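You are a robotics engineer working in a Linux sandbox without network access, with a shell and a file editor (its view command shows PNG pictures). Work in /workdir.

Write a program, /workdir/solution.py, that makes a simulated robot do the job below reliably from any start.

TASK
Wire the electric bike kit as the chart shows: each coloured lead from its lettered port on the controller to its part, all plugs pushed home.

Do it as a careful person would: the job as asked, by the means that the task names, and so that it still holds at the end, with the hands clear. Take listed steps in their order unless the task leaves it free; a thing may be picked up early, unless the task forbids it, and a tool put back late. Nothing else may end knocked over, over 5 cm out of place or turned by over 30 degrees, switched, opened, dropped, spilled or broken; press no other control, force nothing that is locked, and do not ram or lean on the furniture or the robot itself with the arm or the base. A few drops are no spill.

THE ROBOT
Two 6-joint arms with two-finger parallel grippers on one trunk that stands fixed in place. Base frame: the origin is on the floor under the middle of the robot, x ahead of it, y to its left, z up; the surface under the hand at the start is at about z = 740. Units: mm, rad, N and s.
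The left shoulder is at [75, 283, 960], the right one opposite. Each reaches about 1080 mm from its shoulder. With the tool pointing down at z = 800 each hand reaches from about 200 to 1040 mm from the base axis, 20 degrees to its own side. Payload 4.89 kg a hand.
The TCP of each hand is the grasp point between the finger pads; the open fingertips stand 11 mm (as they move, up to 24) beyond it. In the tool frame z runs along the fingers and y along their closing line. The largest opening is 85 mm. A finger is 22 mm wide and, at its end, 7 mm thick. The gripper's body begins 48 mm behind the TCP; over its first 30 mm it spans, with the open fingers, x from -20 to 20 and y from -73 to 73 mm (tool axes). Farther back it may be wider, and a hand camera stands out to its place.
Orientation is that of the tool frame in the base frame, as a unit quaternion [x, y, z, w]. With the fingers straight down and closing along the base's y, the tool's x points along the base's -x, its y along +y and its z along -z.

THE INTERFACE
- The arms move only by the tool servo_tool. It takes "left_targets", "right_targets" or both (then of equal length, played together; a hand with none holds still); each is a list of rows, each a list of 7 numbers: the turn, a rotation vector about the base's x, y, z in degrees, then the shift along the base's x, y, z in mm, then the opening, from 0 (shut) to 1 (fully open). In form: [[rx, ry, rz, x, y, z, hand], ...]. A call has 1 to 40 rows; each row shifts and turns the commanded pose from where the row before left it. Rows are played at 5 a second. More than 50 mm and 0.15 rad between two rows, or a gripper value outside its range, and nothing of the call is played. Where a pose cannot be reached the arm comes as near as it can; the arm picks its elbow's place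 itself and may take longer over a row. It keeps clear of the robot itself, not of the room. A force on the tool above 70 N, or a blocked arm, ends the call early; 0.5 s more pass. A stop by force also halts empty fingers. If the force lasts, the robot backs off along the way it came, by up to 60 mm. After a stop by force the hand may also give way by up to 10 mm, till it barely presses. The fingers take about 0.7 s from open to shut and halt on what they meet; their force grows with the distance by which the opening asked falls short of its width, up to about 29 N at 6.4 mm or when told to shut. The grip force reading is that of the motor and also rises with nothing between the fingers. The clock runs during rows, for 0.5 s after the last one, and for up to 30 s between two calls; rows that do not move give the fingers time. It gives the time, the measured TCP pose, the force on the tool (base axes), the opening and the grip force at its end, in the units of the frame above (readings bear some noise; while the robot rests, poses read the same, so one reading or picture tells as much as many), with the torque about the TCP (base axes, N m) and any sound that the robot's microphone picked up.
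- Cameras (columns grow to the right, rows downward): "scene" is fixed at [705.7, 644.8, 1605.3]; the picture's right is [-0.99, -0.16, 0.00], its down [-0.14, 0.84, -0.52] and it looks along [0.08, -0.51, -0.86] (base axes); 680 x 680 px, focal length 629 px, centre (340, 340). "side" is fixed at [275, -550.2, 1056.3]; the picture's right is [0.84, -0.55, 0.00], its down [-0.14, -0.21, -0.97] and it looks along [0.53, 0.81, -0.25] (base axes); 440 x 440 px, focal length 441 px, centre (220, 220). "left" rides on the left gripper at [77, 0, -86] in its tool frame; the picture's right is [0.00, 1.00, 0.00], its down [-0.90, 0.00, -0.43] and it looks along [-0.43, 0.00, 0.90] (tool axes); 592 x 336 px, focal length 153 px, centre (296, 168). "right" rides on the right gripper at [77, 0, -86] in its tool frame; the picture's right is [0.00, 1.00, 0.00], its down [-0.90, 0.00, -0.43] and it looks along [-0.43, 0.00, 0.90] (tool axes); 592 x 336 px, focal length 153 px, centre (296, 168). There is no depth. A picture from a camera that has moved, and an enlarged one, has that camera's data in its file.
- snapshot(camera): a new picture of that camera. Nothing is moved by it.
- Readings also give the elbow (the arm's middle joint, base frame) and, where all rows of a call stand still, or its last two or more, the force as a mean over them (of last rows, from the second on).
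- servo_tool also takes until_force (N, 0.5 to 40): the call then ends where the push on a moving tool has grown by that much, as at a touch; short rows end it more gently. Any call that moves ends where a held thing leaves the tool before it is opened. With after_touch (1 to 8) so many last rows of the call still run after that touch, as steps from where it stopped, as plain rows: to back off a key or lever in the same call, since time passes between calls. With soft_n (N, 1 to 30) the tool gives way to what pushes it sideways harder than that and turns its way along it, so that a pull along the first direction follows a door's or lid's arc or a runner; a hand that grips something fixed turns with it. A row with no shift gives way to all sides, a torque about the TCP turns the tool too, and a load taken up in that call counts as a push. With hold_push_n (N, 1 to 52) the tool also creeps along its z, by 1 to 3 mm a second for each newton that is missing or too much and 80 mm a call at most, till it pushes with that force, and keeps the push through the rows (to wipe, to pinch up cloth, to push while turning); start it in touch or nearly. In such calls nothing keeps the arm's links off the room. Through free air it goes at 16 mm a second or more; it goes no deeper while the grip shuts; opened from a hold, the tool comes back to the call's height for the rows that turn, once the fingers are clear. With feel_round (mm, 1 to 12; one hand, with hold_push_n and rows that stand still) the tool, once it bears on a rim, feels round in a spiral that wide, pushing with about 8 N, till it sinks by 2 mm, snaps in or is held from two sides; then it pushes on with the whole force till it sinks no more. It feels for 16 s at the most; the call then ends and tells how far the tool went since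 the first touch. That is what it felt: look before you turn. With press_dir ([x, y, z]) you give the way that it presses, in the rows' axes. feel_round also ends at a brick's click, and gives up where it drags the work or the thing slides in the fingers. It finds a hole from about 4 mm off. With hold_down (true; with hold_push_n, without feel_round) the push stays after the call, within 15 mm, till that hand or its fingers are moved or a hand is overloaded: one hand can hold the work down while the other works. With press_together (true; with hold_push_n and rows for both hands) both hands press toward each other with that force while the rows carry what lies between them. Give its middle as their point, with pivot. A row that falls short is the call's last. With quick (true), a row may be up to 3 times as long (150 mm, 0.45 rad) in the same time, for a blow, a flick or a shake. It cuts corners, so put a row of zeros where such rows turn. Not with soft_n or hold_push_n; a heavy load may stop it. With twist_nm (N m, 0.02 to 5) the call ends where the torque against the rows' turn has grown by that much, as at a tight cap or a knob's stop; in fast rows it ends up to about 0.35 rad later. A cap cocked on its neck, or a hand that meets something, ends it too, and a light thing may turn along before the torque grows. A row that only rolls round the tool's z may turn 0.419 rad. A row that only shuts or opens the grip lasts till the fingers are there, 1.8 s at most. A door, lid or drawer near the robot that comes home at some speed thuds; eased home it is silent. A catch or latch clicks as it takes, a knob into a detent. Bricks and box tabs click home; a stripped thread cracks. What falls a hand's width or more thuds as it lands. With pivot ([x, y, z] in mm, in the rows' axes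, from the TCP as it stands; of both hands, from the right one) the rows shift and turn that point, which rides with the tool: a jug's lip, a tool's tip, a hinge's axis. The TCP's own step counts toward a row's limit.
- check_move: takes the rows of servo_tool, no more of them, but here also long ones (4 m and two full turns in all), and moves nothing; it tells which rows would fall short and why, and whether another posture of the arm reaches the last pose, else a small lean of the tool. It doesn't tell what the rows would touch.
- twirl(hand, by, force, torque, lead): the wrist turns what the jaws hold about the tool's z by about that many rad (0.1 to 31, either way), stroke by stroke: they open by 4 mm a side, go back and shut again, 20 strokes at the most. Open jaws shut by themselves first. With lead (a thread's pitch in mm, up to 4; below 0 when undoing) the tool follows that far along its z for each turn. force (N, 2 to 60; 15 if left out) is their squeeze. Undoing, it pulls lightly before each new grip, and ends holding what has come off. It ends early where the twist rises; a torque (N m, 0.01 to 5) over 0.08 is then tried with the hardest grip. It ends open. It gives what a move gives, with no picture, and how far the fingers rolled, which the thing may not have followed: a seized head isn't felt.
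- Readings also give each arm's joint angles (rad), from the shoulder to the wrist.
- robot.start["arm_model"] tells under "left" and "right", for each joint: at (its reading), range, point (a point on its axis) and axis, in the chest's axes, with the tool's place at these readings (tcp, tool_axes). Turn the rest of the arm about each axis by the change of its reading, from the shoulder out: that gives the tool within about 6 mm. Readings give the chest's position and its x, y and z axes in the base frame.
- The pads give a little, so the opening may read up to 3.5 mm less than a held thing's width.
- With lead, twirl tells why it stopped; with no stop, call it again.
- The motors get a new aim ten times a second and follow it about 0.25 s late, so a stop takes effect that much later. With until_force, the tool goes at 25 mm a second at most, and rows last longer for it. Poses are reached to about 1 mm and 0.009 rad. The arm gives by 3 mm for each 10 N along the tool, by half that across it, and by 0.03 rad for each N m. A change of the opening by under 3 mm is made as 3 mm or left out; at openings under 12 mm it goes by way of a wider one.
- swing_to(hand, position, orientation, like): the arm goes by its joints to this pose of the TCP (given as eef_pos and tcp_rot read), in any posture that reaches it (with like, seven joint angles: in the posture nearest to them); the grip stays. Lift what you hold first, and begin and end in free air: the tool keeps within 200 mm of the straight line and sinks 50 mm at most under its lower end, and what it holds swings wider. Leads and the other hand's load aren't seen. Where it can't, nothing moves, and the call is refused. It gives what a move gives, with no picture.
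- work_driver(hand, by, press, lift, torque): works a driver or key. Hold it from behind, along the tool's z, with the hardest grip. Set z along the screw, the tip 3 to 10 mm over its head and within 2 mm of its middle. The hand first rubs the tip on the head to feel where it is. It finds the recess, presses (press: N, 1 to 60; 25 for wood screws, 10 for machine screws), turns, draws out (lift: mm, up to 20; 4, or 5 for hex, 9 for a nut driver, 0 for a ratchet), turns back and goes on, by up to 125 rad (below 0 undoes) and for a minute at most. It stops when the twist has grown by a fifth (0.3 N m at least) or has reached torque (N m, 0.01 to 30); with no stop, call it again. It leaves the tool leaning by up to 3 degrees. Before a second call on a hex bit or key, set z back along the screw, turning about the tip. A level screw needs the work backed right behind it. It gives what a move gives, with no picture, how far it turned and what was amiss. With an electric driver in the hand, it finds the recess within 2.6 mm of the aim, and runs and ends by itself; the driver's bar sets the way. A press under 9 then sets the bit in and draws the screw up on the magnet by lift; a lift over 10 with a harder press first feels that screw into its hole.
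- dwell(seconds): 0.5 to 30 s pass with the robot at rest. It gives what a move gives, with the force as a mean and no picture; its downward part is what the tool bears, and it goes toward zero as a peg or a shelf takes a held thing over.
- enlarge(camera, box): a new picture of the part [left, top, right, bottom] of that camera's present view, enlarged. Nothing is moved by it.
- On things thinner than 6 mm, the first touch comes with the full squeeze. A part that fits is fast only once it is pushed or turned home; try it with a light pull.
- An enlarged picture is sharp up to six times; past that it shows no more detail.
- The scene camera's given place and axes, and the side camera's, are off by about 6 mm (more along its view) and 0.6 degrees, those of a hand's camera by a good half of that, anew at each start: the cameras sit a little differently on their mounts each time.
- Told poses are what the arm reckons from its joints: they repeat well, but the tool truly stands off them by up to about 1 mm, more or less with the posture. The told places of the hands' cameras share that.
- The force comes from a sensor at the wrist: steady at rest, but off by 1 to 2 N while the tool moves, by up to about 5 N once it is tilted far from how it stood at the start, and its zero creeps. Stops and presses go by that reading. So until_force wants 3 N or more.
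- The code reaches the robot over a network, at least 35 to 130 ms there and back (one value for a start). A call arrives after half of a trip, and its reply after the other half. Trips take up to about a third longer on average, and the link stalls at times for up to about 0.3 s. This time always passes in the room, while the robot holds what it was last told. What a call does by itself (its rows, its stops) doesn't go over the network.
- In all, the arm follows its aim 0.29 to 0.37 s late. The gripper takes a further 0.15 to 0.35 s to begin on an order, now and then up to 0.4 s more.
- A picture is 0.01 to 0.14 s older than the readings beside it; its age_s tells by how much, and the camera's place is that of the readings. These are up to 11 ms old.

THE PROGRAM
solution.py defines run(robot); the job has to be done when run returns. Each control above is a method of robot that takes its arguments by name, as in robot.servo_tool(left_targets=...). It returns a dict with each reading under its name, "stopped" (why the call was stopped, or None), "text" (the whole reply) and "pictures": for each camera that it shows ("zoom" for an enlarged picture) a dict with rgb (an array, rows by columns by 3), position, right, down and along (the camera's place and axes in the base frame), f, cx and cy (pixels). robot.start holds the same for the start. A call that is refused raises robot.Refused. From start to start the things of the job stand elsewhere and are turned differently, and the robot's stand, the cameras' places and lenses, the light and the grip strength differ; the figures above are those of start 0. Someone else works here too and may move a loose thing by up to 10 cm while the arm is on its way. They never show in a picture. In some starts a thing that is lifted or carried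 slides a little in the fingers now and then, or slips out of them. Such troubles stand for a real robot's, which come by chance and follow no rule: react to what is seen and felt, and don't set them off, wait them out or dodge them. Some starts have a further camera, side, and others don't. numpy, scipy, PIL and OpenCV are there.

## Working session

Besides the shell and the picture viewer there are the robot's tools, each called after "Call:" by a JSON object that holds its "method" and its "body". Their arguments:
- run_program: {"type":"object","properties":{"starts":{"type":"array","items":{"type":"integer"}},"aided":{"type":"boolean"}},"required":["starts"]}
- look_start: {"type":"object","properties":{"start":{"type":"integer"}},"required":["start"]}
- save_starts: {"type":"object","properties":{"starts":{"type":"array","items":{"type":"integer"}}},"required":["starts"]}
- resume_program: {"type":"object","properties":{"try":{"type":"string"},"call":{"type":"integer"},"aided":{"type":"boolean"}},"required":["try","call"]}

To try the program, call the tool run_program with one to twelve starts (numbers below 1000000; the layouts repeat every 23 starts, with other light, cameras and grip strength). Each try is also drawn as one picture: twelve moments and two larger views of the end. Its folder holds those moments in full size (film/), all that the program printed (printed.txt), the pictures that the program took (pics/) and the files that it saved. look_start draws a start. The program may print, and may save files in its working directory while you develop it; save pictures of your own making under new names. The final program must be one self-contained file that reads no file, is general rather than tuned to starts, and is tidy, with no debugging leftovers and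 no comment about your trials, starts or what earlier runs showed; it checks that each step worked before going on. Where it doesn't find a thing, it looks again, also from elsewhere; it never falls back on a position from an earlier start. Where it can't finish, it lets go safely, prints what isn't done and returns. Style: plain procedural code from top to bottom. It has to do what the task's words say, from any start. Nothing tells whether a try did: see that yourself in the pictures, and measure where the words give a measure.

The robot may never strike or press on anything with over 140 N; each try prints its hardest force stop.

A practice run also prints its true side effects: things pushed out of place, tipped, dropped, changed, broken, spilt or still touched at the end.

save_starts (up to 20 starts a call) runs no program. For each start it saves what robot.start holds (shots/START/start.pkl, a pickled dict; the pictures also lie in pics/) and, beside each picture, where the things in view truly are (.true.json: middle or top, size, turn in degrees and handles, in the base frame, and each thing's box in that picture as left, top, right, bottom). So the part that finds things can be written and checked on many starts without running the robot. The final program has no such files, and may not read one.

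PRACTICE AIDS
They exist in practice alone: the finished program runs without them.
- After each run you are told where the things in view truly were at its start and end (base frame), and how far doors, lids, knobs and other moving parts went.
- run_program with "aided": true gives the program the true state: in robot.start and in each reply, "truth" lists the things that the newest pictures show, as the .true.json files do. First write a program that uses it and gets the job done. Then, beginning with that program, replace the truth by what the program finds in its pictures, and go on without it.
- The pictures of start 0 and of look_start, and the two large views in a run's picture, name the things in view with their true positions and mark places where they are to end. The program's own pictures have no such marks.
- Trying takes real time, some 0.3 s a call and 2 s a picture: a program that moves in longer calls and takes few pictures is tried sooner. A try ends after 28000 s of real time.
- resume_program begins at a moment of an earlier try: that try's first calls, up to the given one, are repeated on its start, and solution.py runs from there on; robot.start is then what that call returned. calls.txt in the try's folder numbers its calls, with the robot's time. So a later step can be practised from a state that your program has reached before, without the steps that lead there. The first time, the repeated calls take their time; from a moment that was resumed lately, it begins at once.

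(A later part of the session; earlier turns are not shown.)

```bash
cd /workdir && ls && wc -l src/*.py && cat src/10_base.py src/20_sockets.py
```

```text
__pycache__
dev
pics
runs
shots
solution.py
src
start0
v
  211 src/10_base.py
  124 src/20_sockets.py
  174 src/40_leads.py
   89 src/45_chart.py
   57 src/50_room.py
  204 src/60_hands.py
  205 src/70_plan.py
   80 src/90_run.py
 1144 total
"""Wire the electric bike kit: each coloured lead from its controller port to its part."""
import itertools

import cv2
import numpy as np
from scipy import ndimage, optimize
from scipy.spatial import cKDTree
from scipy.spatial.transform import Rotation

HANDS = {"left": 1, "right": -1}
UP = np.array([0.0, 0.0, 1.0])
TOOL_DOWN = np.diag([-1.0, 1.0, -1.0])
CAMERA_AT = np.array([77.0, 0.0, -86.0])
CAMERA_AXES = np.array([[0, 1, 0], [-0.9033, 0, -0.429], [-0.429, 0, 0.9033]]).T
VIEW_SIZE = np.array([592, 336])
VIEW_FOCUS = 153.0
FULL_OPEN = 85.0
BENCH_ABOUT = 740.0

# The kit and the fingers, in mm.
RING_RADIUS, RING_BAND = 6.86, 2.75
PLUG_RADIUS, PIN_TIP, PIN_LENGTH = 6.4, 25.0, 10.0
FINGER_TIP, FINGER_HALF, FINGER_THICK = 24.5, 11.0, 7.0
SOCKET_HEIGHT, CABLE_RADIUS, CABLE_LENGTH = 35.7, 2.0, 370.0
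TILT, GRASP_OPENING, CABLE_OPENING = 24.0, 22.0, 16.0
CARRY_HEIGHT, TRAVEL_HEIGHT, HOVER, HOME_WITHIN = 60.0, 190.0, 55.0, 2.5
# Round each socket, left to right, the boxes that the hand keeps out of: front, right, left, bottom, top.
PORT = [(0, -24, 24, 0, 76), (10, -46, 46, 0, 8)]
HOUSINGS = [[(0, -42, 136, 0, 82)], [(0, -28, 28, 0, 68), (-2, -35, 35, 62, 100), (10, -50, 50, 0, 8)],
            PORT, PORT, PORT, PORT, PORT + [(-17, -31, 31, 68, 125)], PORT + [(25, -112, 48, 60, 105)]]
SEATED_PLUG = (-60, -7, 7, 28, 43)
PORTS, PARTS = (2, 3, 4, 5), (0, 1, 6, 7)
HUES = {"red": (-22, 18), "yellow": (41, 75), "green": (105, 165), "blue": (200, 240)}


# ---------------------------------------------------------------- geometry

def unit(v):
    return v / np.linalg.norm(v, axis=-1, keepdims=True)


def heading(yaw, pitch=0.0):
    """The unit vector at that yaw and pitch, in degrees."""
    yaw, pitch = np.radians(yaw), np.radians(pitch)
    return np.array([np.cos(yaw) * np.cos(pitch), np.sin(yaw) * np.cos(pitch), np.sin(pitch)])


def yaw_of(v):
    return np.degrees(np.arctan2(v[1], v[0]))


def wrap(angle):
    return (angle + 180.0) % 360.0 - 180.0


def tool_axes(yaw, tilt, lean=0.0):
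    """A hand that points down, tilted towards its heading and leant to its right."""
    return Rotation.from_euler("ZXY", [yaw, lean, -tilt], degrees=True).as_matrix() @ TOOL_DOWN


def tool_angles(axes):
    yaw, lean, tilt = Rotation.from_matrix(axes @ TOOL_DOWN).as_euler("ZXY", degrees=True)
    return np.array([yaw, -tilt, lean])


def to_kit(kit, points):
    """Base frame to the kit's: into the sockets' faces, left along their row, up from the bench."""
    return (points - kit["origin"]) @ kit["axes"]


def from_kit(kit, points):
    return kit["origin"] + np.asarray(points) @ kit["axes"].T


# ---------------------------------------------------------------- moving

def note(state, reply):
    """Keep a reply's readings and the sounds that came with it."""
    state["now"] = reply
    dbg("   call", reply["time_s"], (reply["stopped"] or "")[:110].replace("the force on the tool changed by as much as was asked", "UF").split("; the comm")[0], [l for l in reply["text"].splitlines() if l.startswith("heard")]) if reply["stopped"] or "heard" in reply["text"] else None
    state["heard"] += [line for line in reply["text"].splitlines() if line.startswith("heard")]
    return reply


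def tool_pose(state, hand):
    now = state["now"]
    return np.array(now[hand + "_eef_pos"], float), Rotation.from_quat(now[hand + "_tcp_rot"]).as_matrix()


def stages(start, route, step):
    """Poses (position, angles) along a route, at most a step and a sixth as many degrees apart."""
    poses = [np.r_[place, angles, 0.0][:6] for place, angles in [start] + route]
    out = []
    for here, there in zip(poses, poses[1:]):
        way = there - here
        count = int(np.ceil(max(1, np.linalg.norm(way[:3]) / step, 6 * np.linalg.norm(way[3:]) / step)))
        out += [(pose[:3], pose[3:]) for pose in np.linspace(here, there, count + 1)[1:]]
    return out


def route_rows(state, hand, route, step):
    """Rows that take the hand from where it is through the poses of a route."""
    place, axes = tool_pose(state, hand)
    rows = []
    for goal, angles in stages((place, tool_angles(axes)), route, step):
        turned = tool_axes(*angles)
        rows.append([*Rotation.from_matrix(turned @ axes.T).as_rotvec(degrees=True), *(goal - place)])
        place, axes = goal, turned
    return rows


def reaches(robot, state, hand, route):
    rows = [[*map(float, row), 0.5] for row in route_rows(state, hand, route, 240.0)]
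    return "fall short" not in robot.check_move(**{hand + "_targets": rows})["text"]


def play(robot, state, rows, **options):
    """Play rows for one hand or both, each at its present opening; False if they were cut short."""
    count = max(len(r) for r in rows.values())
    for first in range(0, count, 40):
        targets = {}
        for hand, own in rows.items():
            own = (own + [[0] * 6] * count)[first:min(first + 40, count)]
            targets[hand + "_targets"] = [[*map(float, row), state["opening"][hand] / FULL_OPEN] for row in own]
        if note(state, robot.servo_tool(**targets, **options))["stopped"]:
            return False
    return True


def move(robot, state, routes, step=45.0, rest=0, **options):
    rows = {hand: route_rows(state, hand, route, step) + [[0] * 6] * rest for hand, route in routes.items()}
    return play(robot, state, rows, **options)


def shift(robot, state, hand, by, step=45.0, rest=0, **options):
    count = int(max(1, np.ceil(np.linalg.norm(by) / step)))
    rows = [[0, 0, 0, *(np.array(by) / count)]] * count + [[0] * 6] * rest
    return play(robot, state, {hand: rows}, **options)


def set_opening(robot, state, hand, opening):
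    state["opening"][hand] = float(opening)
    play(robot, state, {hand: [[0] * 6] * 3})
    return state["now"][hand + "_opening"]


def parking(hand):
    return np.array([520.0, 480.0 * HANDS[hand], BENCH_ABOUT + 250]), (0, 0)


def raised(pose, by):
    return pose[0] + by * UP, pose[1]


def at_height(pose, z):
    return raised(pose, z - pose[0][2])


def hands_for(point):
    return ["left", "right"] if point[1] > 0 else ["right", "left"]


def other(hand):
    return "right" if hand == "left" else "left"


# ---------------------------------------------------------------- cameras

def mounted(picture, error):
    """A picture as a camera, with the error of its mount (shift, turn) taken out."""
    axes = np.column_stack([picture[k] for k in ("right", "down", "along")]).astype(float)
    return {"rgb": picture.get("rgb"), "f": picture["f"], "centre": np.array([picture["cx"], picture["cy"]]),
            "eye": np.array(picture["position"], float) + axes @ error[:3],
            "axes": axes @ Rotation.from_rotvec(error[3:]).as_matrix(), "told": picture}


def project(camera, points):
    local = (np.asarray(points) - camera["eye"]) @ camera["axes"]
    return camera["centre"] + camera["f"] * local[..., :2] / np.maximum(local[..., 2:], 1.0)


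def rays(camera, pixels):
    local = (np.asarray(pixels) - camera["centre"]) / camera["f"]
    return local @ camera["axes"][:, :2].T + camera["axes"][:, 2]


def on_plane(camera, pixels, point, normal):
    ray = rays(camera, pixels)
    return camera["eye"] + ray * (((point - camera["eye"]) @ normal) / (ray @ normal))[..., None]


def sample(image, pixels):
    where = [pixels[..., 1] - 0.5, pixels[..., 0] - 0.5]
    return ndimage.map_coordinates(image, where, order=1, mode="nearest")


def look(robot, state, hand, point, zoom):
    """An enlarged picture from the hand's camera, centred on a point."""
    place, axes = tool_pose(state, hand)
    error = state["mount"][hand]
    local = (point - place - axes @ CAMERA_AT) @ axes @ CAMERA_AXES - error[:3]
    half = VIEW_SIZE / 2 / zoom
    middle = np.clip(VIEW_SIZE / 2 + VIEW_FOCUS * local[:2] / max(local[2], 1.0), half, VIEW_SIZE - half)
    box = [int(round(v)) for v in (*(middle - half), *(middle + half))]
    return mounted(robot.enlarge(camera=hand, box=box)["pictures"]["zoom"], error)


def pose_to_see(point, distance, dip, angles):
    """The hand's pose that puts its camera at that distance from a point, looking down by dip."""
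    eye = point - distance * heading(angles[0], -dip)
    return eye - tool_axes(*angles) @ CAMERA_AT, angles


# ---------------------------------------------------------------- sockets

def fit_ring(camera, centre, inward):
    """The middle of the white ring near a guess, from its known size; None if no ring fits."""
    grey = camera["rgb"].astype(np.float32).mean(2)
    angles = np.linspace(0, 2 * np.pi, 48, endpoint=False)[:, None]
    spokes = np.cos(angles) * np.cross(UP, inward) + np.sin(angles) * UP
    radii = np.arange(4.3, 9.5, 0.05)
    for _ in range(4):
        profile = sample(grey, project(camera, centre + spokes[:, None] * radii[:, None]))
        dark, light = np.percentile(profile, [15, 80])
        white = np.clip(2 * (profile - dark) / max(light - dark, 1.0) - 0.5, 0, 1)
        good = (white[:, 0] < 0.3) & (white[:, -1] < 0.3) & (abs(white.sum(1) * 0.05 - RING_BAND) < 0.5)
        if good.sum() < 14 or light - dark < 25:
            return None
        middles = white[good] @ radii / white[good].sum(1)
        pixels = project(camera, centre + spokes[good] * middles[:, None])
        fit = optimize.least_squares(
            lambda c: np.linalg.norm(on_plane(camera, pixels, c, inward) - c, axis=1) - RING_RADIUS,
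            centre, loss="soft_l1", f_scale=0.1)
        centre = fit.x
    if good.sum() < 26 or fit.fun.std() > 0.2:
        return None
    return centre, good.mean()


def find_rings(camera, inward):
    """The whole socket rings that a picture shows."""
    grey = cv2.GaussianBlur(camera["rgb"].astype(np.float32).mean(2), (0, 0), 0.6)
    size = (int(camera["f"] / 60) * 2 + 3,) * 2
    dark, light = ndimage.minimum_filter(grey, size), ndimage.maximum_filter(grey, size)
    mask = ((grey > (dark + light) / 2) & (light - dark > 30)).astype(np.uint8)
    outlines, family = cv2.findContours(mask, cv2.RETR_CCOMP, cv2.CHAIN_APPROX_NONE)
    found = []
    for k, outline in enumerate(outlines):
        if family[0, k, 2] < 0 or not 30 < len(outline) < 500:
            continue
        pixels = outline[:, 0] + 0.5
        flat = on_plane(camera, pixels, camera["eye"] + 100 * inward, inward)
        middle = (flat.max(0) + flat.min(0)) / 2
        radius = np.linalg.norm(flat - middle, axis=1)
        if radius.std() > 0.1 * radius.mean() or (rays(camera, pixels) @ inward).min() < 0.1:
            continue
        scale = (RING_RADIUS + RING_BAND / 2) / radius.mean() / (1 + np.pi / len(outline))
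        ring = fit_ring(camera, camera["eye"] + (middle - camera["eye"]) * scale, inward)
        if ring and ring[1] > 0.8 and 15 < ring[0][2] - BENCH_ABOUT < 70:
            found.append(ring[0])
    return found


def clusters(points, within):
    groups = []
    for point in points:
        near = [g for g in groups if np.linalg.norm(np.median(g, 0) - point) < within]
        if near:
            near[0].append(point)
        else:
            groups.append([point])
    return [np.median(g, 0) for g in groups]


def row_normal(sockets):
    """The level direction into the faces of a row of sockets."""
    slope = np.polyfit([s[1] for s in sockets], [s[0] for s in sockets], 1)[0]
    return unit(np.array([1.0, -slope, 0.0]))


def search_sockets(robot, state, views):
    """Sweep both cameras along the bench until all eight sockets are seen; left to right."""
    rings, inward = [], heading(0)
    for ahead, aside, high in ((700, 170, 160), (740, 300, 140), (650, 130, 130), (780, 200, 170)):
        move(robot, state, {hand: [(np.array([ahead, side * aside, BENCH_ABOUT + high]), (0, 45))]
                            for hand, side in HANDS.items()}, rest=2)
        for hand, side in HANDS.items():
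            for across in (-170, 0, 170):
                target = np.array([ahead + 160, side * aside + across, BENCH_ABOUT + 35])
                views.append((hand, look(robot, state, hand, target, 3.5)))
                rings += find_rings(views[-1][1], inward)
        sockets = clusters(rings, 20)
        if len(sockets) >= 3:
            inward = row_normal(sockets)
        if len(sockets) == 8:
            return np.array(sorted(sockets, key=lambda s: -s[1]))
    return None


def circle_ports(robot, state, views, middle, inward):
    """See the controller's ports from several sides and distances with each camera."""
    for hand, side in HANDS.items():
        for distance, dip, yaw, tilt, lean in ((290, 25, 0, 45, -30), (210, 33, -40, 42, 0), (230, 55, -10, 12, 0),
                                               (270, 42, 25, 28, 0), (220, 36, -15, 35, 25), (170, 38, 0, 30, -20)):
            pose = pose_to_see(middle, distance, dip, (yaw_of(inward) + side * yaw, tilt, side * lean))
            move(robot, state, {hand: [pose], other(hand): [parking(other(hand))]}, rest=3)
            views.append((hand, look(robot, state, hand, middle, min(6.0, distance / 46))))


def calibrate(state, views, sockets):
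    """Fit the errors of both camera mounts and the sockets' places to all rings seen."""
    for _ in range(2):
        seen, inward = [], row_normal(sockets)
        for hand, camera in views:
            camera = mounted(camera["told"], state["mount"][hand])
            for ring in find_rings(camera, inward):
                gaps = np.linalg.norm(sockets - ring, axis=1)
                if gaps.min() < 17:
                    seen.append((hand == "right", camera["told"], gaps.argmin(), (ring - camera["eye"]) @ camera["axes"]))

        def misfit(x):
            mounts, places = x[:14].reshape(2, 7), x[14:].reshape(-1, 3)
            out = [(mounts * [0.03, 0.03, 0.03, 15, 15, 15, 40]).ravel(), (places - sockets).ravel() / 100]
            for which, picture, index, local in seen:
                camera = mounted(picture, mounts[int(which), :6])
                gap = (places[index] - camera["eye"]) @ camera["axes"] - local * (1 + mounts[int(which), 6])
                out.append(gap - 0.8 * (gap @ unit(local)) * unit(local))
            return np.concatenate(out)

        fit = optimize.least_squares(misfit, np.r_[np.zeros(14), sockets.ravel()], loss="soft_l1", f_scale=0.3,
                                     x_scale="jac")
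        state["mount"] = {"left": fit.x[:6], "right": fit.x[7:13]}
        sockets = fit.x[14:].reshape(-1, 3)
        dbg("DBG calib", len(seen), fit.x[:14].round(4).tolist(), fit.fun.std().round(3))
    return sockets, min(sum(s[0] == which for s in seen) for which in (False, True)) >= 12
```

```bash
cd /workdir && cat src/40_leads.py src/45_chart.py src/50_room.py
```

```text
# ---------------------------------------------------------------- leads

def painted(camera):
    """Add to a picture how strongly each pixel shows each lead's colour, and how dark it is."""
    rgb = camera["rgb"].astype(np.float32)
    plain = (np.ptp(rgb, axis=2) < 0.3 * rgb.max(2)) & (rgb.max(2) > 45)
    camera["level"] = rgb / (np.median(rgb[plain], axis=0) if plain.any() else 128)
    hue, vivid, value = cv2.split(cv2.cvtColor(camera["level"].astype(np.float32), cv2.COLOR_RGB2HSV))
    strength = np.clip((vivid - 0.15) / 0.25, 0, 1) * (value > 0.35)
    camera["paint"] = {colour: strength * ((hue - low) % 360 < high - low) for colour, (low, high) in HUES.items()}
    camera["dark"] = np.clip((0.75 - value) / 0.25, 0, 1) * (vivid < 0.4)
    return camera


def in_view(camera, points):
    """Which points lie in the picture and short of the part that the fingers hide."""
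    local = (points - camera["eye"]) @ camera["axes"]
    pixels = project(camera, points)
    return ((pixels > 1) & (pixels < VIEW_SIZE - 1)).all(-1) & (local[..., 1] < 0.14 * local[..., 2])


def shade(views, colour, points):
    """How surely a lead is at these points: all pictures that cover a point must show it there."""
    least = np.full(points.shape[:-1], 2.0)
    for camera in views:
        shown = sample(camera["paint"][colour], project(camera, points))
        least = np.where(in_view(camera, points), np.minimum(least, shown), least)
    return least % 2.0


def bench_grid(kit, height, pitch):
    """Points over the bench in front of the sockets."""
    ahead, left = np.meshgrid(np.arange(-340, 30, pitch), np.arange(-560, 560, pitch), indexing="ij")
    return from_kit(kit, np.stack([ahead, left, np.full(ahead.shape, height)], -1))


def plug_likeness(camera, colour, centres, yaws):
    """How much the picture looks like a plug at each of these centres and headings."""
    ahead = np.stack([np.cos(np.radians(yaws)), np.sin(np.radians(yaws)), 0 * yaws], -1)[:, None, None]

    def seen(image, along, across):
        offsets = ahead * np.array(along)[:, None, None] + np.cross(UP, ahead) * np.array(across)[:, None]
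        return sample(image, project(camera, centres[:, None, None, None] + offsets))

    paint, length = camera["paint"][colour], np.arange(-13.5, 14, 4.5)
    barrel = seen(paint, length, [-5, -2, 2, 5]).mean((2, 3))
    around = seen(paint, length, [-10, 10]).mean((2, 3)) + seen(paint, [-19, 19], [-5, 5]).mean((2, 3))
    boot = seen(camera["dark"], [-19, -22], [-1, 1]).max(2).mean(2)
    cable = seen(paint, [-30, -34, -38], [-4, -2, 0, 2, 4]).max(3).mean(2)
    return barrel - 0.6 * around + 0.3 * boot + 0.3 * cable


def spot_plugs(camera, colour, grid):
    """The plugs of one colour that a picture shows on a level grid with a pitch of 2 mm."""
    paint = sample(camera["paint"][colour], project(camera, grid)) * in_view(camera, grid)
    thick = ndimage.uniform_filter(paint, 5)
    centres = grid[(thick > 0.62) & (ndimage.uniform_filter(paint, 19) < 0.5)]
    centres = centres[in_view(camera, centres[:, None] + 24 * np.array([heading(a) for a in range(0, 360, 90)])).all(1)]
    yaws, found = np.arange(-180.0, 180.0, 7.5), []
    if len(centres):
        likeness = plug_likeness(camera, colour, centres, yaws)
        for k in np.argsort(-likeness.max(1)):
            if likeness[k].max() > 1.1 and all(np.linalg.norm(centres[k] - p["centre"]) > 13 for p in found):
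                found.append({"colour": colour, "centre": centres[k], "axis": heading(yaws[likeness[k].argmax()]),
                              "likeness": likeness[k].max()})
    return found


def plug_outline(centre, axis, eye):
    """Points on the edges of a plug's coloured barrel, with the way along and out of the edge."""
    facing = unit(eye - centre - ((eye - centre) @ axis) * axis)
    side = np.cross(axis, facing)
    marks = [(centre + along * axis + PLUG_RADIUS * k * side, axis, k * side)
             for along in np.linspace(-12.5, 12.5, 9) for k in (-1, 1)]
    from_behind = (eye - centre) @ axis < 0
    for along, radius, span in ((14.55, 6.1, 55), (-15.0, 4.1, 80) if from_behind else (-14.55, 6.1, 55)):
        for turn in np.radians(np.linspace(-span, span, 13)):
            marks.append((centre + along * axis + radius * (np.cos(turn) * facing + np.sin(turn) * side),
                          np.cos(turn) * side - np.sin(turn) * facing, np.sign(along) * axis))
    return np.array(marks).transpose(1, 0, 2)


def barrel_edges(camera, colour, centre, axis, reach, held):
    """Where the colour ends near each point of a plug's outline: pixels, normals, and which were found."""
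    points, along, outward = plug_outline(centre, axis, camera["eye"])
    pixels = project(camera, points)
    normals = unit(project(camera, points + 0.1 * along) - pixels)[:, ::-1] * [1, -1]
    normals *= np.sign(((project(camera, points + 0.1 * outward) - pixels) * normals).sum(1))[:, None]
    hue = np.radians(np.mean(HUES[colour]) - np.array([0, 120, 240]))
    scale = camera["f"] / ((centre - camera["eye"]) @ camera["axes"][:, 2])
    steps = np.arange(-reach * scale - 2, reach * scale + 2, 0.25)
    profile = sample(camera["level"] @ np.cos(hue), pixels[:, None] + normals[:, None] * steps[:, None])
    fall = -4 * ndimage.gaussian_filter1d(profile, 4, axis=1, order=1)
    best = fall.argmax(1)
    usable = (abs(along @ axis) < 0.5) | (not held)  # The pads hide a held plug's sides.
    found = usable & (fall.max(1) > 0.04) & (best > 0) & (best < len(steps) - 1)
    return pixels + normals * steps[best, None], normals / max(0.25 * scale, 0.5), found, usable


def fit_plug(views, plug, frame, leeway, held=False):
    """Fit a plug's outline to pictures; leeway is how far it may shift and turn along a frame's axes."""
    def posed(x):
        return plug["centre"] + frame @ x[:3], Rotation.from_rotvec(frame @ x[3:], degrees=True).apply(plug["axis"])

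    def misfit(x):
        out = [((project(camera, plug_outline(*posed(x), camera["eye"])[0]) - pixels) * normals).sum(1)[found]
               for camera, (pixels, normals, found, _) in zip(views, edges)]
        return np.concatenate(out)

    def softened(x):
        return np.r_[np.arcsinh(misfit(x)), x / leeway]

    x = np.zeros(6)
    for reach in (4, 3, 2, 1, 1):
        edges = [barrel_edges(camera, plug["colour"], *posed(x), reach, held) for camera in views]
        x = optimize.least_squares(softened, x, ftol=1e-3).x
    agree = (abs(misfit(x)) < 2.4).sum() / sum(usable.sum() for *_, usable in edges)
    return {**plug, "centre": posed(x)[0], "axis": posed(x)[1], "agree": agree}


def survey(robot, state, kit, aside):
    """Six pictures of the bench: a slanting pair, a steep pair, and a pair that looks across."""
    views = []
    for back, high, tilt in ((340, 280, 22), (170, 350, 0)):
        angles = (kit["yaw"], tilt)
        eyes = {hand: from_kit(kit, [-back, side * aside, high]) for hand, side in HANDS.items()}
        move(robot, state, {hand: [(eye - tool_axes(*angles) @ CAMERA_AT, angles)] for hand, eye in eyes.items()},
             rest=2)
        views += [painted(look(robot, state, hand, eye - high * UP, 1.8)) for hand, eye in eyes.items()]
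    for hand in HANDS:
        camera = painted(look(robot, state, hand, eyes[other(hand)] - high * UP, 1.8))
        # From that far aside leads hide each other, so any lead's colour counts for all.
        any_lead = ndimage.maximum_filter(np.max(list(camera["paint"].values()), axis=0), 2)
        views.append({**camera, "paint": dict.fromkeys(HUES, any_lead)})
    return views


def lead_points(views, kit, colour):
    grid = bench_grid(kit, CABLE_RADIUS + 0.5, 2.0)
    return grid[shade(views, colour, grid) > 0.6]


def loose_plugs(views, kit, colour, seated):
    """The plugs of a colour that lie on the bench, left to right."""
    grid, views, spotted, plugs = bench_grid(kit, PLUG_RADIUS, 2.0), views[:4], [], []
    for camera in views:
        homes = project(camera, kit["sockets"][seated] - 20 * kit["inward"])
        homes = on_plane(camera, homes, grid[0, 0], UP)
        spotted += [p for p in spot_plugs(camera, colour, grid)
                    if (np.linalg.norm(homes - p["centre"], axis=1) > 30).all()]
    for plug in sorted(spotted, key=lambda p: -p["likeness"]):
        if len(plugs) + len(seated) < 2 and all(np.linalg.norm(plug["centre"] - p["centre"]) > 22 for p in plugs):
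            showing = [camera for camera in views if in_view(camera, plug["centre"])]
            plug = fit_plug(showing, plug, np.eye(3), np.array([5, 5, 3, 8, 8, 15]))
            if plug["agree"] > 0.45:
                plugs.append(plug)
    return sorted(plugs, key=lambda p: -p["centre"][1])


def plug_at_socket(robot, state, kit, colour, socket):
    """The plug that sticks in a socket, with the gap by which it is short of home; None if none shows."""
    inward = kit["inward"]
    home = kit["sockets"][socket] - (PIN_TIP - PIN_LENGTH) * inward
    hand = "left" if to_kit(kit, home)[1] > 0 else "right"
    camera = painted(look(robot, state, hand, home, 6.0))
    fits = [fit_plug([camera], {"colour": colour, "centre": home - out * inward, "axis": inward}, kit["axes"],
                     np.array([5, 1.5, 0.3, 0.1, 2, 2])) for out in (0, 5, 9)]
    plug = max(fits, key=lambda fit: fit["agree"])
    plug["gap"] = (home - plug["centre"]) @ inward
    dbg_fit(camera, plug, "seat")
    dbg("   gap", socket, plug["gap"], plug["agree"])
    return plug if plug["agree"] > 0.55 else None


# ---------------------------------------------------------------- the chart

def glyphs(patch):
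    """The light lettering in a patch, cut to its outline and brought to a standard size."""
    dark, light = np.percentile(patch, [25, 97])
    ink = np.clip((patch - dark) / max(light - dark, 1e-3), 0, 1)
    labels, _ = ndimage.label(ink > 0.5)
    rim = np.unique(np.r_[labels[0], labels[-1], labels[:, 0], labels[:, -1], 0])
    kept = [k for k, area in enumerate(np.bincount(labels.ravel())) if k not in rim and area > 25]
    if not kept:
        return np.zeros(96 * 24)
    rows, columns = np.nonzero(np.isin(labels, kept))
    cut = ink[rows.min():rows.max() + 1, columns.min():columns.max() + 1].astype(np.float32)
    cut = cv2.GaussianBlur(cv2.resize(cut, (96, 24), interpolation=cv2.INTER_AREA), (0, 0), 1.5)
    return unit((cut - cut.mean()).ravel())


def socket_label(state, kit, views, socket):
    """The lettering above a socket, from the picture that shows it best."""
    half = 13 if socket in PORTS else 25
    up, left = np.meshgrid(np.arange(28, 9, -0.25), np.arange(half, -half, -0.25), indexing="ij")
    points = kit["sockets"][socket] + left[..., None] * kit["axes"][:, 1] + up[..., None] * UP
    corners = points[[0, 0, -1, -1], [0, -1, -1, 0]]
    cameras = [mounted(camera["told"], state["mount"][hand]) for hand, camera in views]
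    camera = max(cameras, key=lambda c: in_view(c, corners).all() * cv2.contourArea(np.float32(project(c, corners))))
    return glyphs(sample(camera["rgb"].mean(2), project(camera, points)))


def chart_bars(camera):
    """The left and right end of each coloured bar of the chart, in pixels; None unless all four show."""
    bars = {}
    for colour, paint in camera["paint"].items():
        labels, count = ndimage.label(cv2.blur(paint, (3, 3)) > 0.6)
        shapes = []
        for k in np.nonzero(np.bincount(labels.ravel())[1:] > 120)[0] + 1:
            pixels = np.argwhere(labels == k)[:, ::-1] + 0.5
            _, spread, axes = np.linalg.svd(pixels - pixels.mean(0), full_matrices=False)
            along = axes[0] * np.sign(axes[0] @ camera["axes"][1, :2])
            ends = np.percentile((pixels - pixels.mean(0)) @ along, [99, 1])
            if spread[0] > 6 * spread[1] and abs(along[0]) > 0.85:
                shapes.append((len(pixels), pixels.mean(0) + ends[:, None] * along))
        if not shapes:
            return None
        bars[colour] = max(shapes, key=lambda shape: shape[0])[1]
    return bars


def chart_rows(camera):
    """For each colour the lettering of its port and of its part on the chart; None if it is not in view."""
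    bars = chart_bars(camera)
    if bars is None:
        return None
    colours = sorted(bars, key=lambda colour: -rays(camera, bars[colour].mean(0))[2])
    flat = np.array([[end, row] for row in range(4) for end in (0.0, 1.0)])
    to_picture = cv2.findHomography(flat, np.concatenate([bars[colour] for colour in colours]))[0]

    def patch(left, right, row, half):
        grid = np.stack(np.meshgrid(np.arange(left, right, 0.005), row + np.arange(-half, half, 0.0125)), -1)
        return sample(camera["level"].mean(2), cv2.perspectiveTransform(grid, to_picture))

    return {colour: (glyphs(-patch(-0.3, -0.02, row, 0.46)), glyphs(patch(1.0, 1.85, row, 0.36)))
            for row, colour in enumerate(colours)}


def pair_off(written, labels):
    """Which label each piece of lettering matches; None unless one pairing is clearly the best."""
    likeness = np.array(written) @ np.array(labels).T
    orders = sorted(itertools.permutations(range(4)), key=lambda order: -likeness[range(4), order].sum())
    best, second = (likeness[range(4), order] for order in orders[:2])
    dbg("   match", (100 * best).round(), round(best.sum() - second.sum(), 2))
    return orders[0] if best.min() > 0.3 and best.sum() - second.sum() > 0.1 else None


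def read_chart(robot, state, kit, views):
    """For each colour its two sockets, left then right, as the chart shows them; None if it cannot be read."""
    labels = [socket_label(state, kit, views, socket) for socket in range(8)]
    hand = hands_for(kit["origin"])[0]
    for back, left, high, zoom in ((120, 0, 370, 2.4), (80, 90, 400, 2.4), (80, -90, 400, 2.4), (200, 0, 420, 1.8)):
        pose = (from_kit(kit, [-back, left, high]), (kit["yaw"], 50))
        move(robot, state, {hand: [pose], other(hand): [parking(other(hand))]}, rest=2)
        rows = chart_rows(painted(look(robot, state, hand, from_kit(kit, [300, 0, 150]), zoom)))
        if rows:
            ports = pair_off([port for port, _ in rows.values()], [labels[k] for k in PORTS])
            parts = pair_off([part for _, part in rows.values()], [labels[k] for k in PARTS])
            if ports and parts:
                return {colour: sorted((PORTS[port], PARTS[part])) for colour, port, part in zip(rows, ports, parts)}
    return None


# ---------------------------------------------------------------- room for the hand

def tip_pose(point, yaw, tilt):
    """The pose that has the fingers' ends over a point, with their lowest corner at its height."""
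    sine, cosine = np.sin(np.radians(tilt)), np.cos(np.radians(tilt))
    return point - FINGER_TIP * sine * heading(yaw) + (FINGER_TIP * cosine + FINGER_HALF * sine) * UP, (yaw, tilt)


def box_points(spans, pitch):
    ticks = [np.linspace(low, high, int(np.ceil((high - low) / pitch)) + 1) for low, high in spans]
    return np.stack(np.meshgrid(*ticks), -1).reshape(-1, 3)


def hand_shape(opening):
    """Points that fill the fingers, knuckles, body and camera, in the tool frame."""
    half = opening / 2
    blocks = [((-11, 11), half + 7, (18, FINGER_TIP)), ((-11, 11), half + 13.5, (-15, 18)),
              ((-14, 14), half + 36, (-30, -16)), ((-19, 19), half + 48, (-48, -31)), ((-20, 20), 68, (-75, -49)),
              ((-42, 42), 42, (-120, -73)), ((-55, -42), 25, (-120, -82)), ((42, 100), 25, (-115, -80))]
    return np.concatenate([box_points((x, (-y, y), z), 12.0) for x, y, z in blocks])


def clear_of_kit(kit, seated, route, opening):
    """Whether the hand keeps off the housings and the seated plugs along a route."""
    shape = hand_shape(opening)
    points = to_kit(kit, np.concatenate([place + shape @ tool_axes(*angles).T
                                         for place, angles in route[:1] + stages(route[0], route[1:], 25.0)]))
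    points = points[(points[:, 0] > -65) & (points[:, 2] < 130)]
    for k, socket in enumerate(to_kit(kit, kit["sockets"])):
        for front, right, left, bottom, top in HOUSINGS[k] + [SEATED_PLUG] * (k in seated):
            low, high = [socket[0] + front, socket[1] + right, bottom], [200, socket[1] + left, top]
            if ((points > np.array(low) - 2.5) & (points < np.array(high) + 2.5)).all(1).any():
                return False
    return True


def clear_of_leads(views, kit, colours, pose, opening, above=0.0):
    """Whether the fingers can come down to a pose without meeting these leads, counted from a height up."""
    tips = box_points(((-12, 12), (0, opening / 2 + FINGER_THICK + 1), (18, FINGER_TIP)), 2.0)
    shanks = box_points(((-12, 12), (0, opening / 2 + 14), (-15, 16)), 2.5)
    finger = np.concatenate([tips, shanks])
    points = pose[0] + np.concatenate([finger, finger * [1, -1, 1]]) @ tool_axes(*pose[1]).T
    points = np.concatenate([points, points + 15 * UP])
    heights = to_kit(kit, points)[:, 2]
    # Seen from above, a cable seems to reach a few millimetres higher than it does.
    points = (points + 3 * UP * (heights > 2 * CABLE_RADIUS + 0.5)[:, None])[heights > above]
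    return all((shade(views, colour, points) > 0.7).sum() < 4 for colour in colours)


def carry_route(kit, pose, socket):
    """From a grasp up, away from the housings and round to the front of a socket."""
    lifted = raised(pose, CARRY_HEIGHT - PLUG_RADIUS)
    nearness = max(0.0, to_kit(kit, pose[0])[0] + 90)
    front = tip_pose(kit["sockets"][socket] - 75 * kit["inward"], kit["yaw"], TILT)
    return [(lifted[0] - nearness * kit["inward"], pose[1]), at_height(front, lifted[0][2])]
```

```bash
cd /workdir && cat src/60_hands.py
```

```text
# ---------------------------------------------------------------- handling

def way_down(kit, pose, height):
    return [at_height(pose, kit["origin"][2] + TRAVEL_HEIGHT), raised(pose, height)]


def withdraw(robot, state, kit, hand):
    """Draw the fingers out gently, giving way to a cable that has caught on them, then lift the hand clear."""
    for _ in range(3):
        if shift(robot, state, hand, -40 * tool_pose(state, hand)[1][:, 2], step=10.0, until_force=5):
            break
        pull = np.array(state["now"][hand + "_force"]) * [1, 1, 0]
        dbg("   caught", pull)
        shift(robot, state, hand, 12 * pull / max(np.linalg.norm(pull), 1.0), step=5.0, until_force=8)
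    place, axes = tool_pose(state, hand)
    move(robot, state, {hand: [at_height((place, tool_angles(axes)), kit["origin"][2] + TRAVEL_HEIGHT + 20)]})


def settle(robot, state, hand, pose, relief=0.8):
    """Lower the hand to a pose, or till it touches and back a little; how far above the pose it got."""
    if move(robot, state, {hand: [raised(pose, 9)]}, step=20.0, until_force=6):
        move(robot, state, {hand: [pose]}, step=1.5, rest=2, until_force=4)
    short = tool_pose(state, hand)[0][2] - pose[0][2]
    if state["now"]["stopped"]:
        shift(robot, state, hand, relief * UP)
    return short


def plug_from_near(robot, state, kit, hand, plug):
    """The plug as the hand's camera now shows it, or None if it is no longer there."""
    camera = painted(look(robot, state, hand, plug["centre"], 3.2))
    ticks = np.arange(-40.0, 41.0, 2.0)
    grid = plug["centre"] + np.stack(np.meshgrid(ticks, ticks, [0.0], indexing="ij"), -1)[:, :, 0]
    for found in spot_plugs(camera, plug["colour"], grid):
        if np.linalg.norm(found["centre"] - plug["centre"]) < 9 and found["axis"] @ plug["axis"] > 0.93:
            found = fit_plug([camera], found, np.eye(3), np.array([5, 5, 2, 5, 5, 15]))
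            dbg_fit(camera, found, "near")
            dbg("   plug near", found["centre"], yaw_of(found["axis"]), np.degrees(found["axis"][2]), found["agree"])
            found["lying"] = to_kit(kit, found["centre"])[2] < PLUG_RADIUS + 2.3 and abs(found["axis"][2]) < 0.07
            if found["lying"]:
                found["centre"] = on_plane(camera, project(camera, found["centre"]), kit["origin"] + PLUG_RADIUS * UP, UP)
                found["axis"] = heading(yaw_of(found["axis"]))
            if found["agree"] > 0.5:
                return {**plug, **found}
    return None


def plug_in_hand(robot, state, hand, grip):
    """The held plug's place in the tool frame, measured afresh; None if it does not sit squarely."""
    place, axes = tool_pose(state, hand)
    plug = {**grip, "centre": place + axes @ grip["centre"], "axis": axes @ grip["axis"]}
    camera = painted(look(robot, state, hand, plug["centre"] + 3 * plug["axis"], 5.0))
    frame = np.column_stack([plug["axis"], axes[:, 1], np.cross(plug["axis"], axes[:, 1])])
    plug = fit_plug([camera], plug, frame, np.array([2, 1, 0.3, 0.1, 1.5, 1]), held=True)
    dbg_fit(camera, plug, "hand")
    grip = {**plug, "centre": (plug["centre"] - place) @ axes, "axis": plug["axis"] @ axes}
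    dbg("   grip", grip["centre"], level_tilt(grip), np.degrees(grip["axis"][1]), grip["agree"], state["now"][hand + "_opening"])
    squarely = abs(level_tilt(grip) - TILT) < 9 and abs(grip["centre"][0]) < 7 and 17 < grip["centre"][2] < 28
    return grip if squarely and plug["agree"] > 0.4 and holds_plug(state, hand) else None


def holds_plug(state, hand):
    return 10.0 < state["now"][hand + "_opening"] < 14.3


def level_tilt(grip):
    """The hand's tilt at which the held plug lies level."""
    return np.degrees(np.arctan2(grip["axis"][2], -grip["axis"][0]))


def pin_pose(kit, grip, point):
    """The pose that has the held plug pointing into the sockets, with the tip of its pin at a point."""
    angles = (kit["yaw"], np.clip(level_tilt(grip), TILT - 3, TILT + 6))
    return point - tool_axes(*angles) @ (grip["centre"] + PIN_TIP * grip["axis"]), angles


def push_till_snap(robot, state, kit, hand, travel):
    """Push straight into the face, harder while the pin is only part of the way in; whether it snapped."""
    heard, start = len(state["heard"]), tool_pose(state, hand)[0]
    for force in (18, 26):
        shift(robot, state, hand, (travel + 14) * kit["inward"], step=1.5, until_force=force)
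        went = (tool_pose(state, hand)[0] - start) @ kit["inward"]
        dbg("   pushed", tool_pose(state, hand)[0] - start, travel, state["now"][hand + "_force"], state["now"][hand + "_opening"])
        if any("snap" in sound for sound in state["heard"][heard:]):
            return True
        if not travel - PIN_LENGTH + 2.5 < went < travel + 4:
            break
    return False


def insert(robot, state, kit, hand, grasped, socket):
    """Line the held plug up with a socket and push it home, aiming round the hole if it misses."""
    inward, mouth, grip = kit["inward"], kit["sockets"][socket], grasped
    for left, up in ((0, 0), (0, 2.5), (0, -2.5), (2, 0), (-2, 0)):
        if not move(robot, state, {hand: [pin_pose(kit, grip, mouth - 32 * inward)]}, step=15.0, rest=3, until_force=14):
            return False
        grip = plug_in_hand(robot, state, hand, grasped)
        if grip is None:
            return False
        ring = fit_ring(look(robot, state, hand, mouth, 6.0), mouth, inward)
        dbg("   ring", ring and (ring[0] - mouth, ring[1]))
        if ring and np.linalg.norm(ring[0] - mouth) < 5:
            mouth = ring[0]
        for _ in range(2):
            move(robot, state, {hand: [pin_pose(kit, grip, mouth + kit["axes"] @ [-5, left, up])]}, step=8.0, rest=2,
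                 until_force=6)
        if push_till_snap(robot, state, kit, hand, PIN_LENGTH + 5):
            return True
        shift(robot, state, hand, -(PIN_LENGTH + 5) * inward, step=5.0)
    return False


def put_down(robot, state, kit, hand):
    """Lay what the hand holds on the bench, clear of the housings, and let go."""
    place, axes = tool_pose(state, hand)
    yaw, tilt, _ = tool_angles(axes)
    if state["now"][hand + "_opening"] > 1:
        back = max(0.0, to_kit(kit, place)[0] + 115)
        shift(robot, state, hand, -back * kit["inward"], step=20.0, until_force=8)
        bench = tip_pose(kit["origin"] + 1.5 * UP, yaw, tilt)[0][2]
        settle(robot, state, hand, at_height((tool_pose(state, hand)[0], (yaw, tilt)), bench))
    set_opening(robot, state, hand, GRASP_OPENING + 4)


def grasp_pose(plug, yaw):
    """The pose for taking a plug by its barrel, with the hand's yaw within half a turn of the one given."""
    yaw += wrap(yaw_of(plug["axis"]) - yaw)
    return tip_pose(plug["centre"] - PLUG_RADIUS * UP, yaw, TILT)


def connect(robot, state, kit, hand, plug, pose):
    """Pick a plug up and push it into its socket; whether that worked."""
    state["opening"][hand] = GRASP_OPENING
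    move(robot, state, {hand: way_down(kit, pose, HOVER)}, rest=2)
    dbg("   plug far", plug["centre"], yaw_of(plug["axis"]), plug["agree"])
    plug = plug_from_near(robot, state, kit, hand, plug)
    if plug is None:
        dbg("   not there")
        return False
    pose, feel = grasp_pose(plug, pose[1][0]), 4.0 * plug["lying"]
    short = settle(robot, state, hand, raised(pose, -feel)) - feel
    dbg("   short", short)
    if short > 2.7:
        return False
    place, axes = tool_pose(state, hand)
    centre = plug["centre"] + (min(short, 1.5) * UP if plug["lying"] else 0)
    grip = {**plug, "centre": (centre - place) @ axes * [1, 0, 1], "axis": unit(plug["axis"] @ axes * [1, 0, 1])}
    dbg("   grip0", grip["centre"], level_tilt(grip))
    set_opening(robot, state, hand, 0)
    dbg("   closed", state["now"][hand + "_opening"])
    if (holds_plug(state, hand)
            and move(robot, state, {hand: carry_route(kit, pose, plug["socket"])}, step=20.0, until_force=14)
            and insert(robot, state, kit, hand, grip, plug["socket"])):
        set_opening(robot, state, hand, GRASP_OPENING)
        return True
    put_down(robot, state, kit, hand)
    return False


def push_again(robot, state, kit, plug, socket):
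    """Take hold of a plug that has come part of the way out of its socket and push it home."""
    pose = grasp_pose(plug, kit["yaw"])
    home = tip_pose(kit["sockets"][socket] - 5 * UP, kit["yaw"], TILT)
    route = way_down(kit, (pose[0] - 45 * kit["inward"], pose[1]), 45) + [(pose[0] + [0, 0, 30] - 13 * kit["inward"], pose[1])]
    for hand in hands_for(plug["centre"]):
        if reaches(robot, state, hand, route + [home]):
            state["opening"][hand] = GRASP_OPENING
            move(robot, state, {hand: route})
            if move(robot, state, {hand: [pose]}, step=3.0, rest=1, until_force=5):
                set_opening(robot, state, hand, 0)
                push_till_snap(robot, state, kit, hand, 0.0)
                set_opening(robot, state, hand, GRASP_OPENING)
            withdraw(robot, state, kit, hand)
            return


def relocate(robot, state, kit, hand, hold, route):
    """Take a lead by its plug or cable, carry it along a route and lay it down."""
    state["opening"][hand] = hold["opening"]
    move(robot, state, {hand: way_down(kit, hold["pose"], 45)})
    short = settle(robot, state, hand, raised(hold["pose"], -1.5), relief=0.3) - 1.5
    dbg("   relocate", short)
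    if short > hold["leeway"]:
        return
    if set_opening(robot, state, hand, 0) > 1:
        dbg("   width", state["now"][hand + "_opening"])
        if move(robot, state, {hand: route[:-1] + [raised(route[-1], 20)]}, step=20.0, until_force=7):
            settle(robot, state, hand, raised(route[-1], max(short, 0) + 1))
        else:
            put_down(robot, state, kit, hand)
    set_opening(robot, state, hand, hold["opening"])


def rake(robot, state, kit, hand, hold, route):
    """Set the shut fingers down behind a lead and draw it away from the housings."""
    state["opening"][hand] = 0.0
    move(robot, state, {hand: way_down(kit, hold["pose"], 45)})
    short = settle(robot, state, hand, raised(hold["pose"], -2.5)) - 2.5
    dbg("   rake", short)
    if short < hold["leeway"]:
        move(robot, state, {hand: [raised(route[-1], short + 1)]}, step=10.0, until_force=10)
        shift(robot, state, hand, 5 * kit["inward"] + 2 * UP)
```

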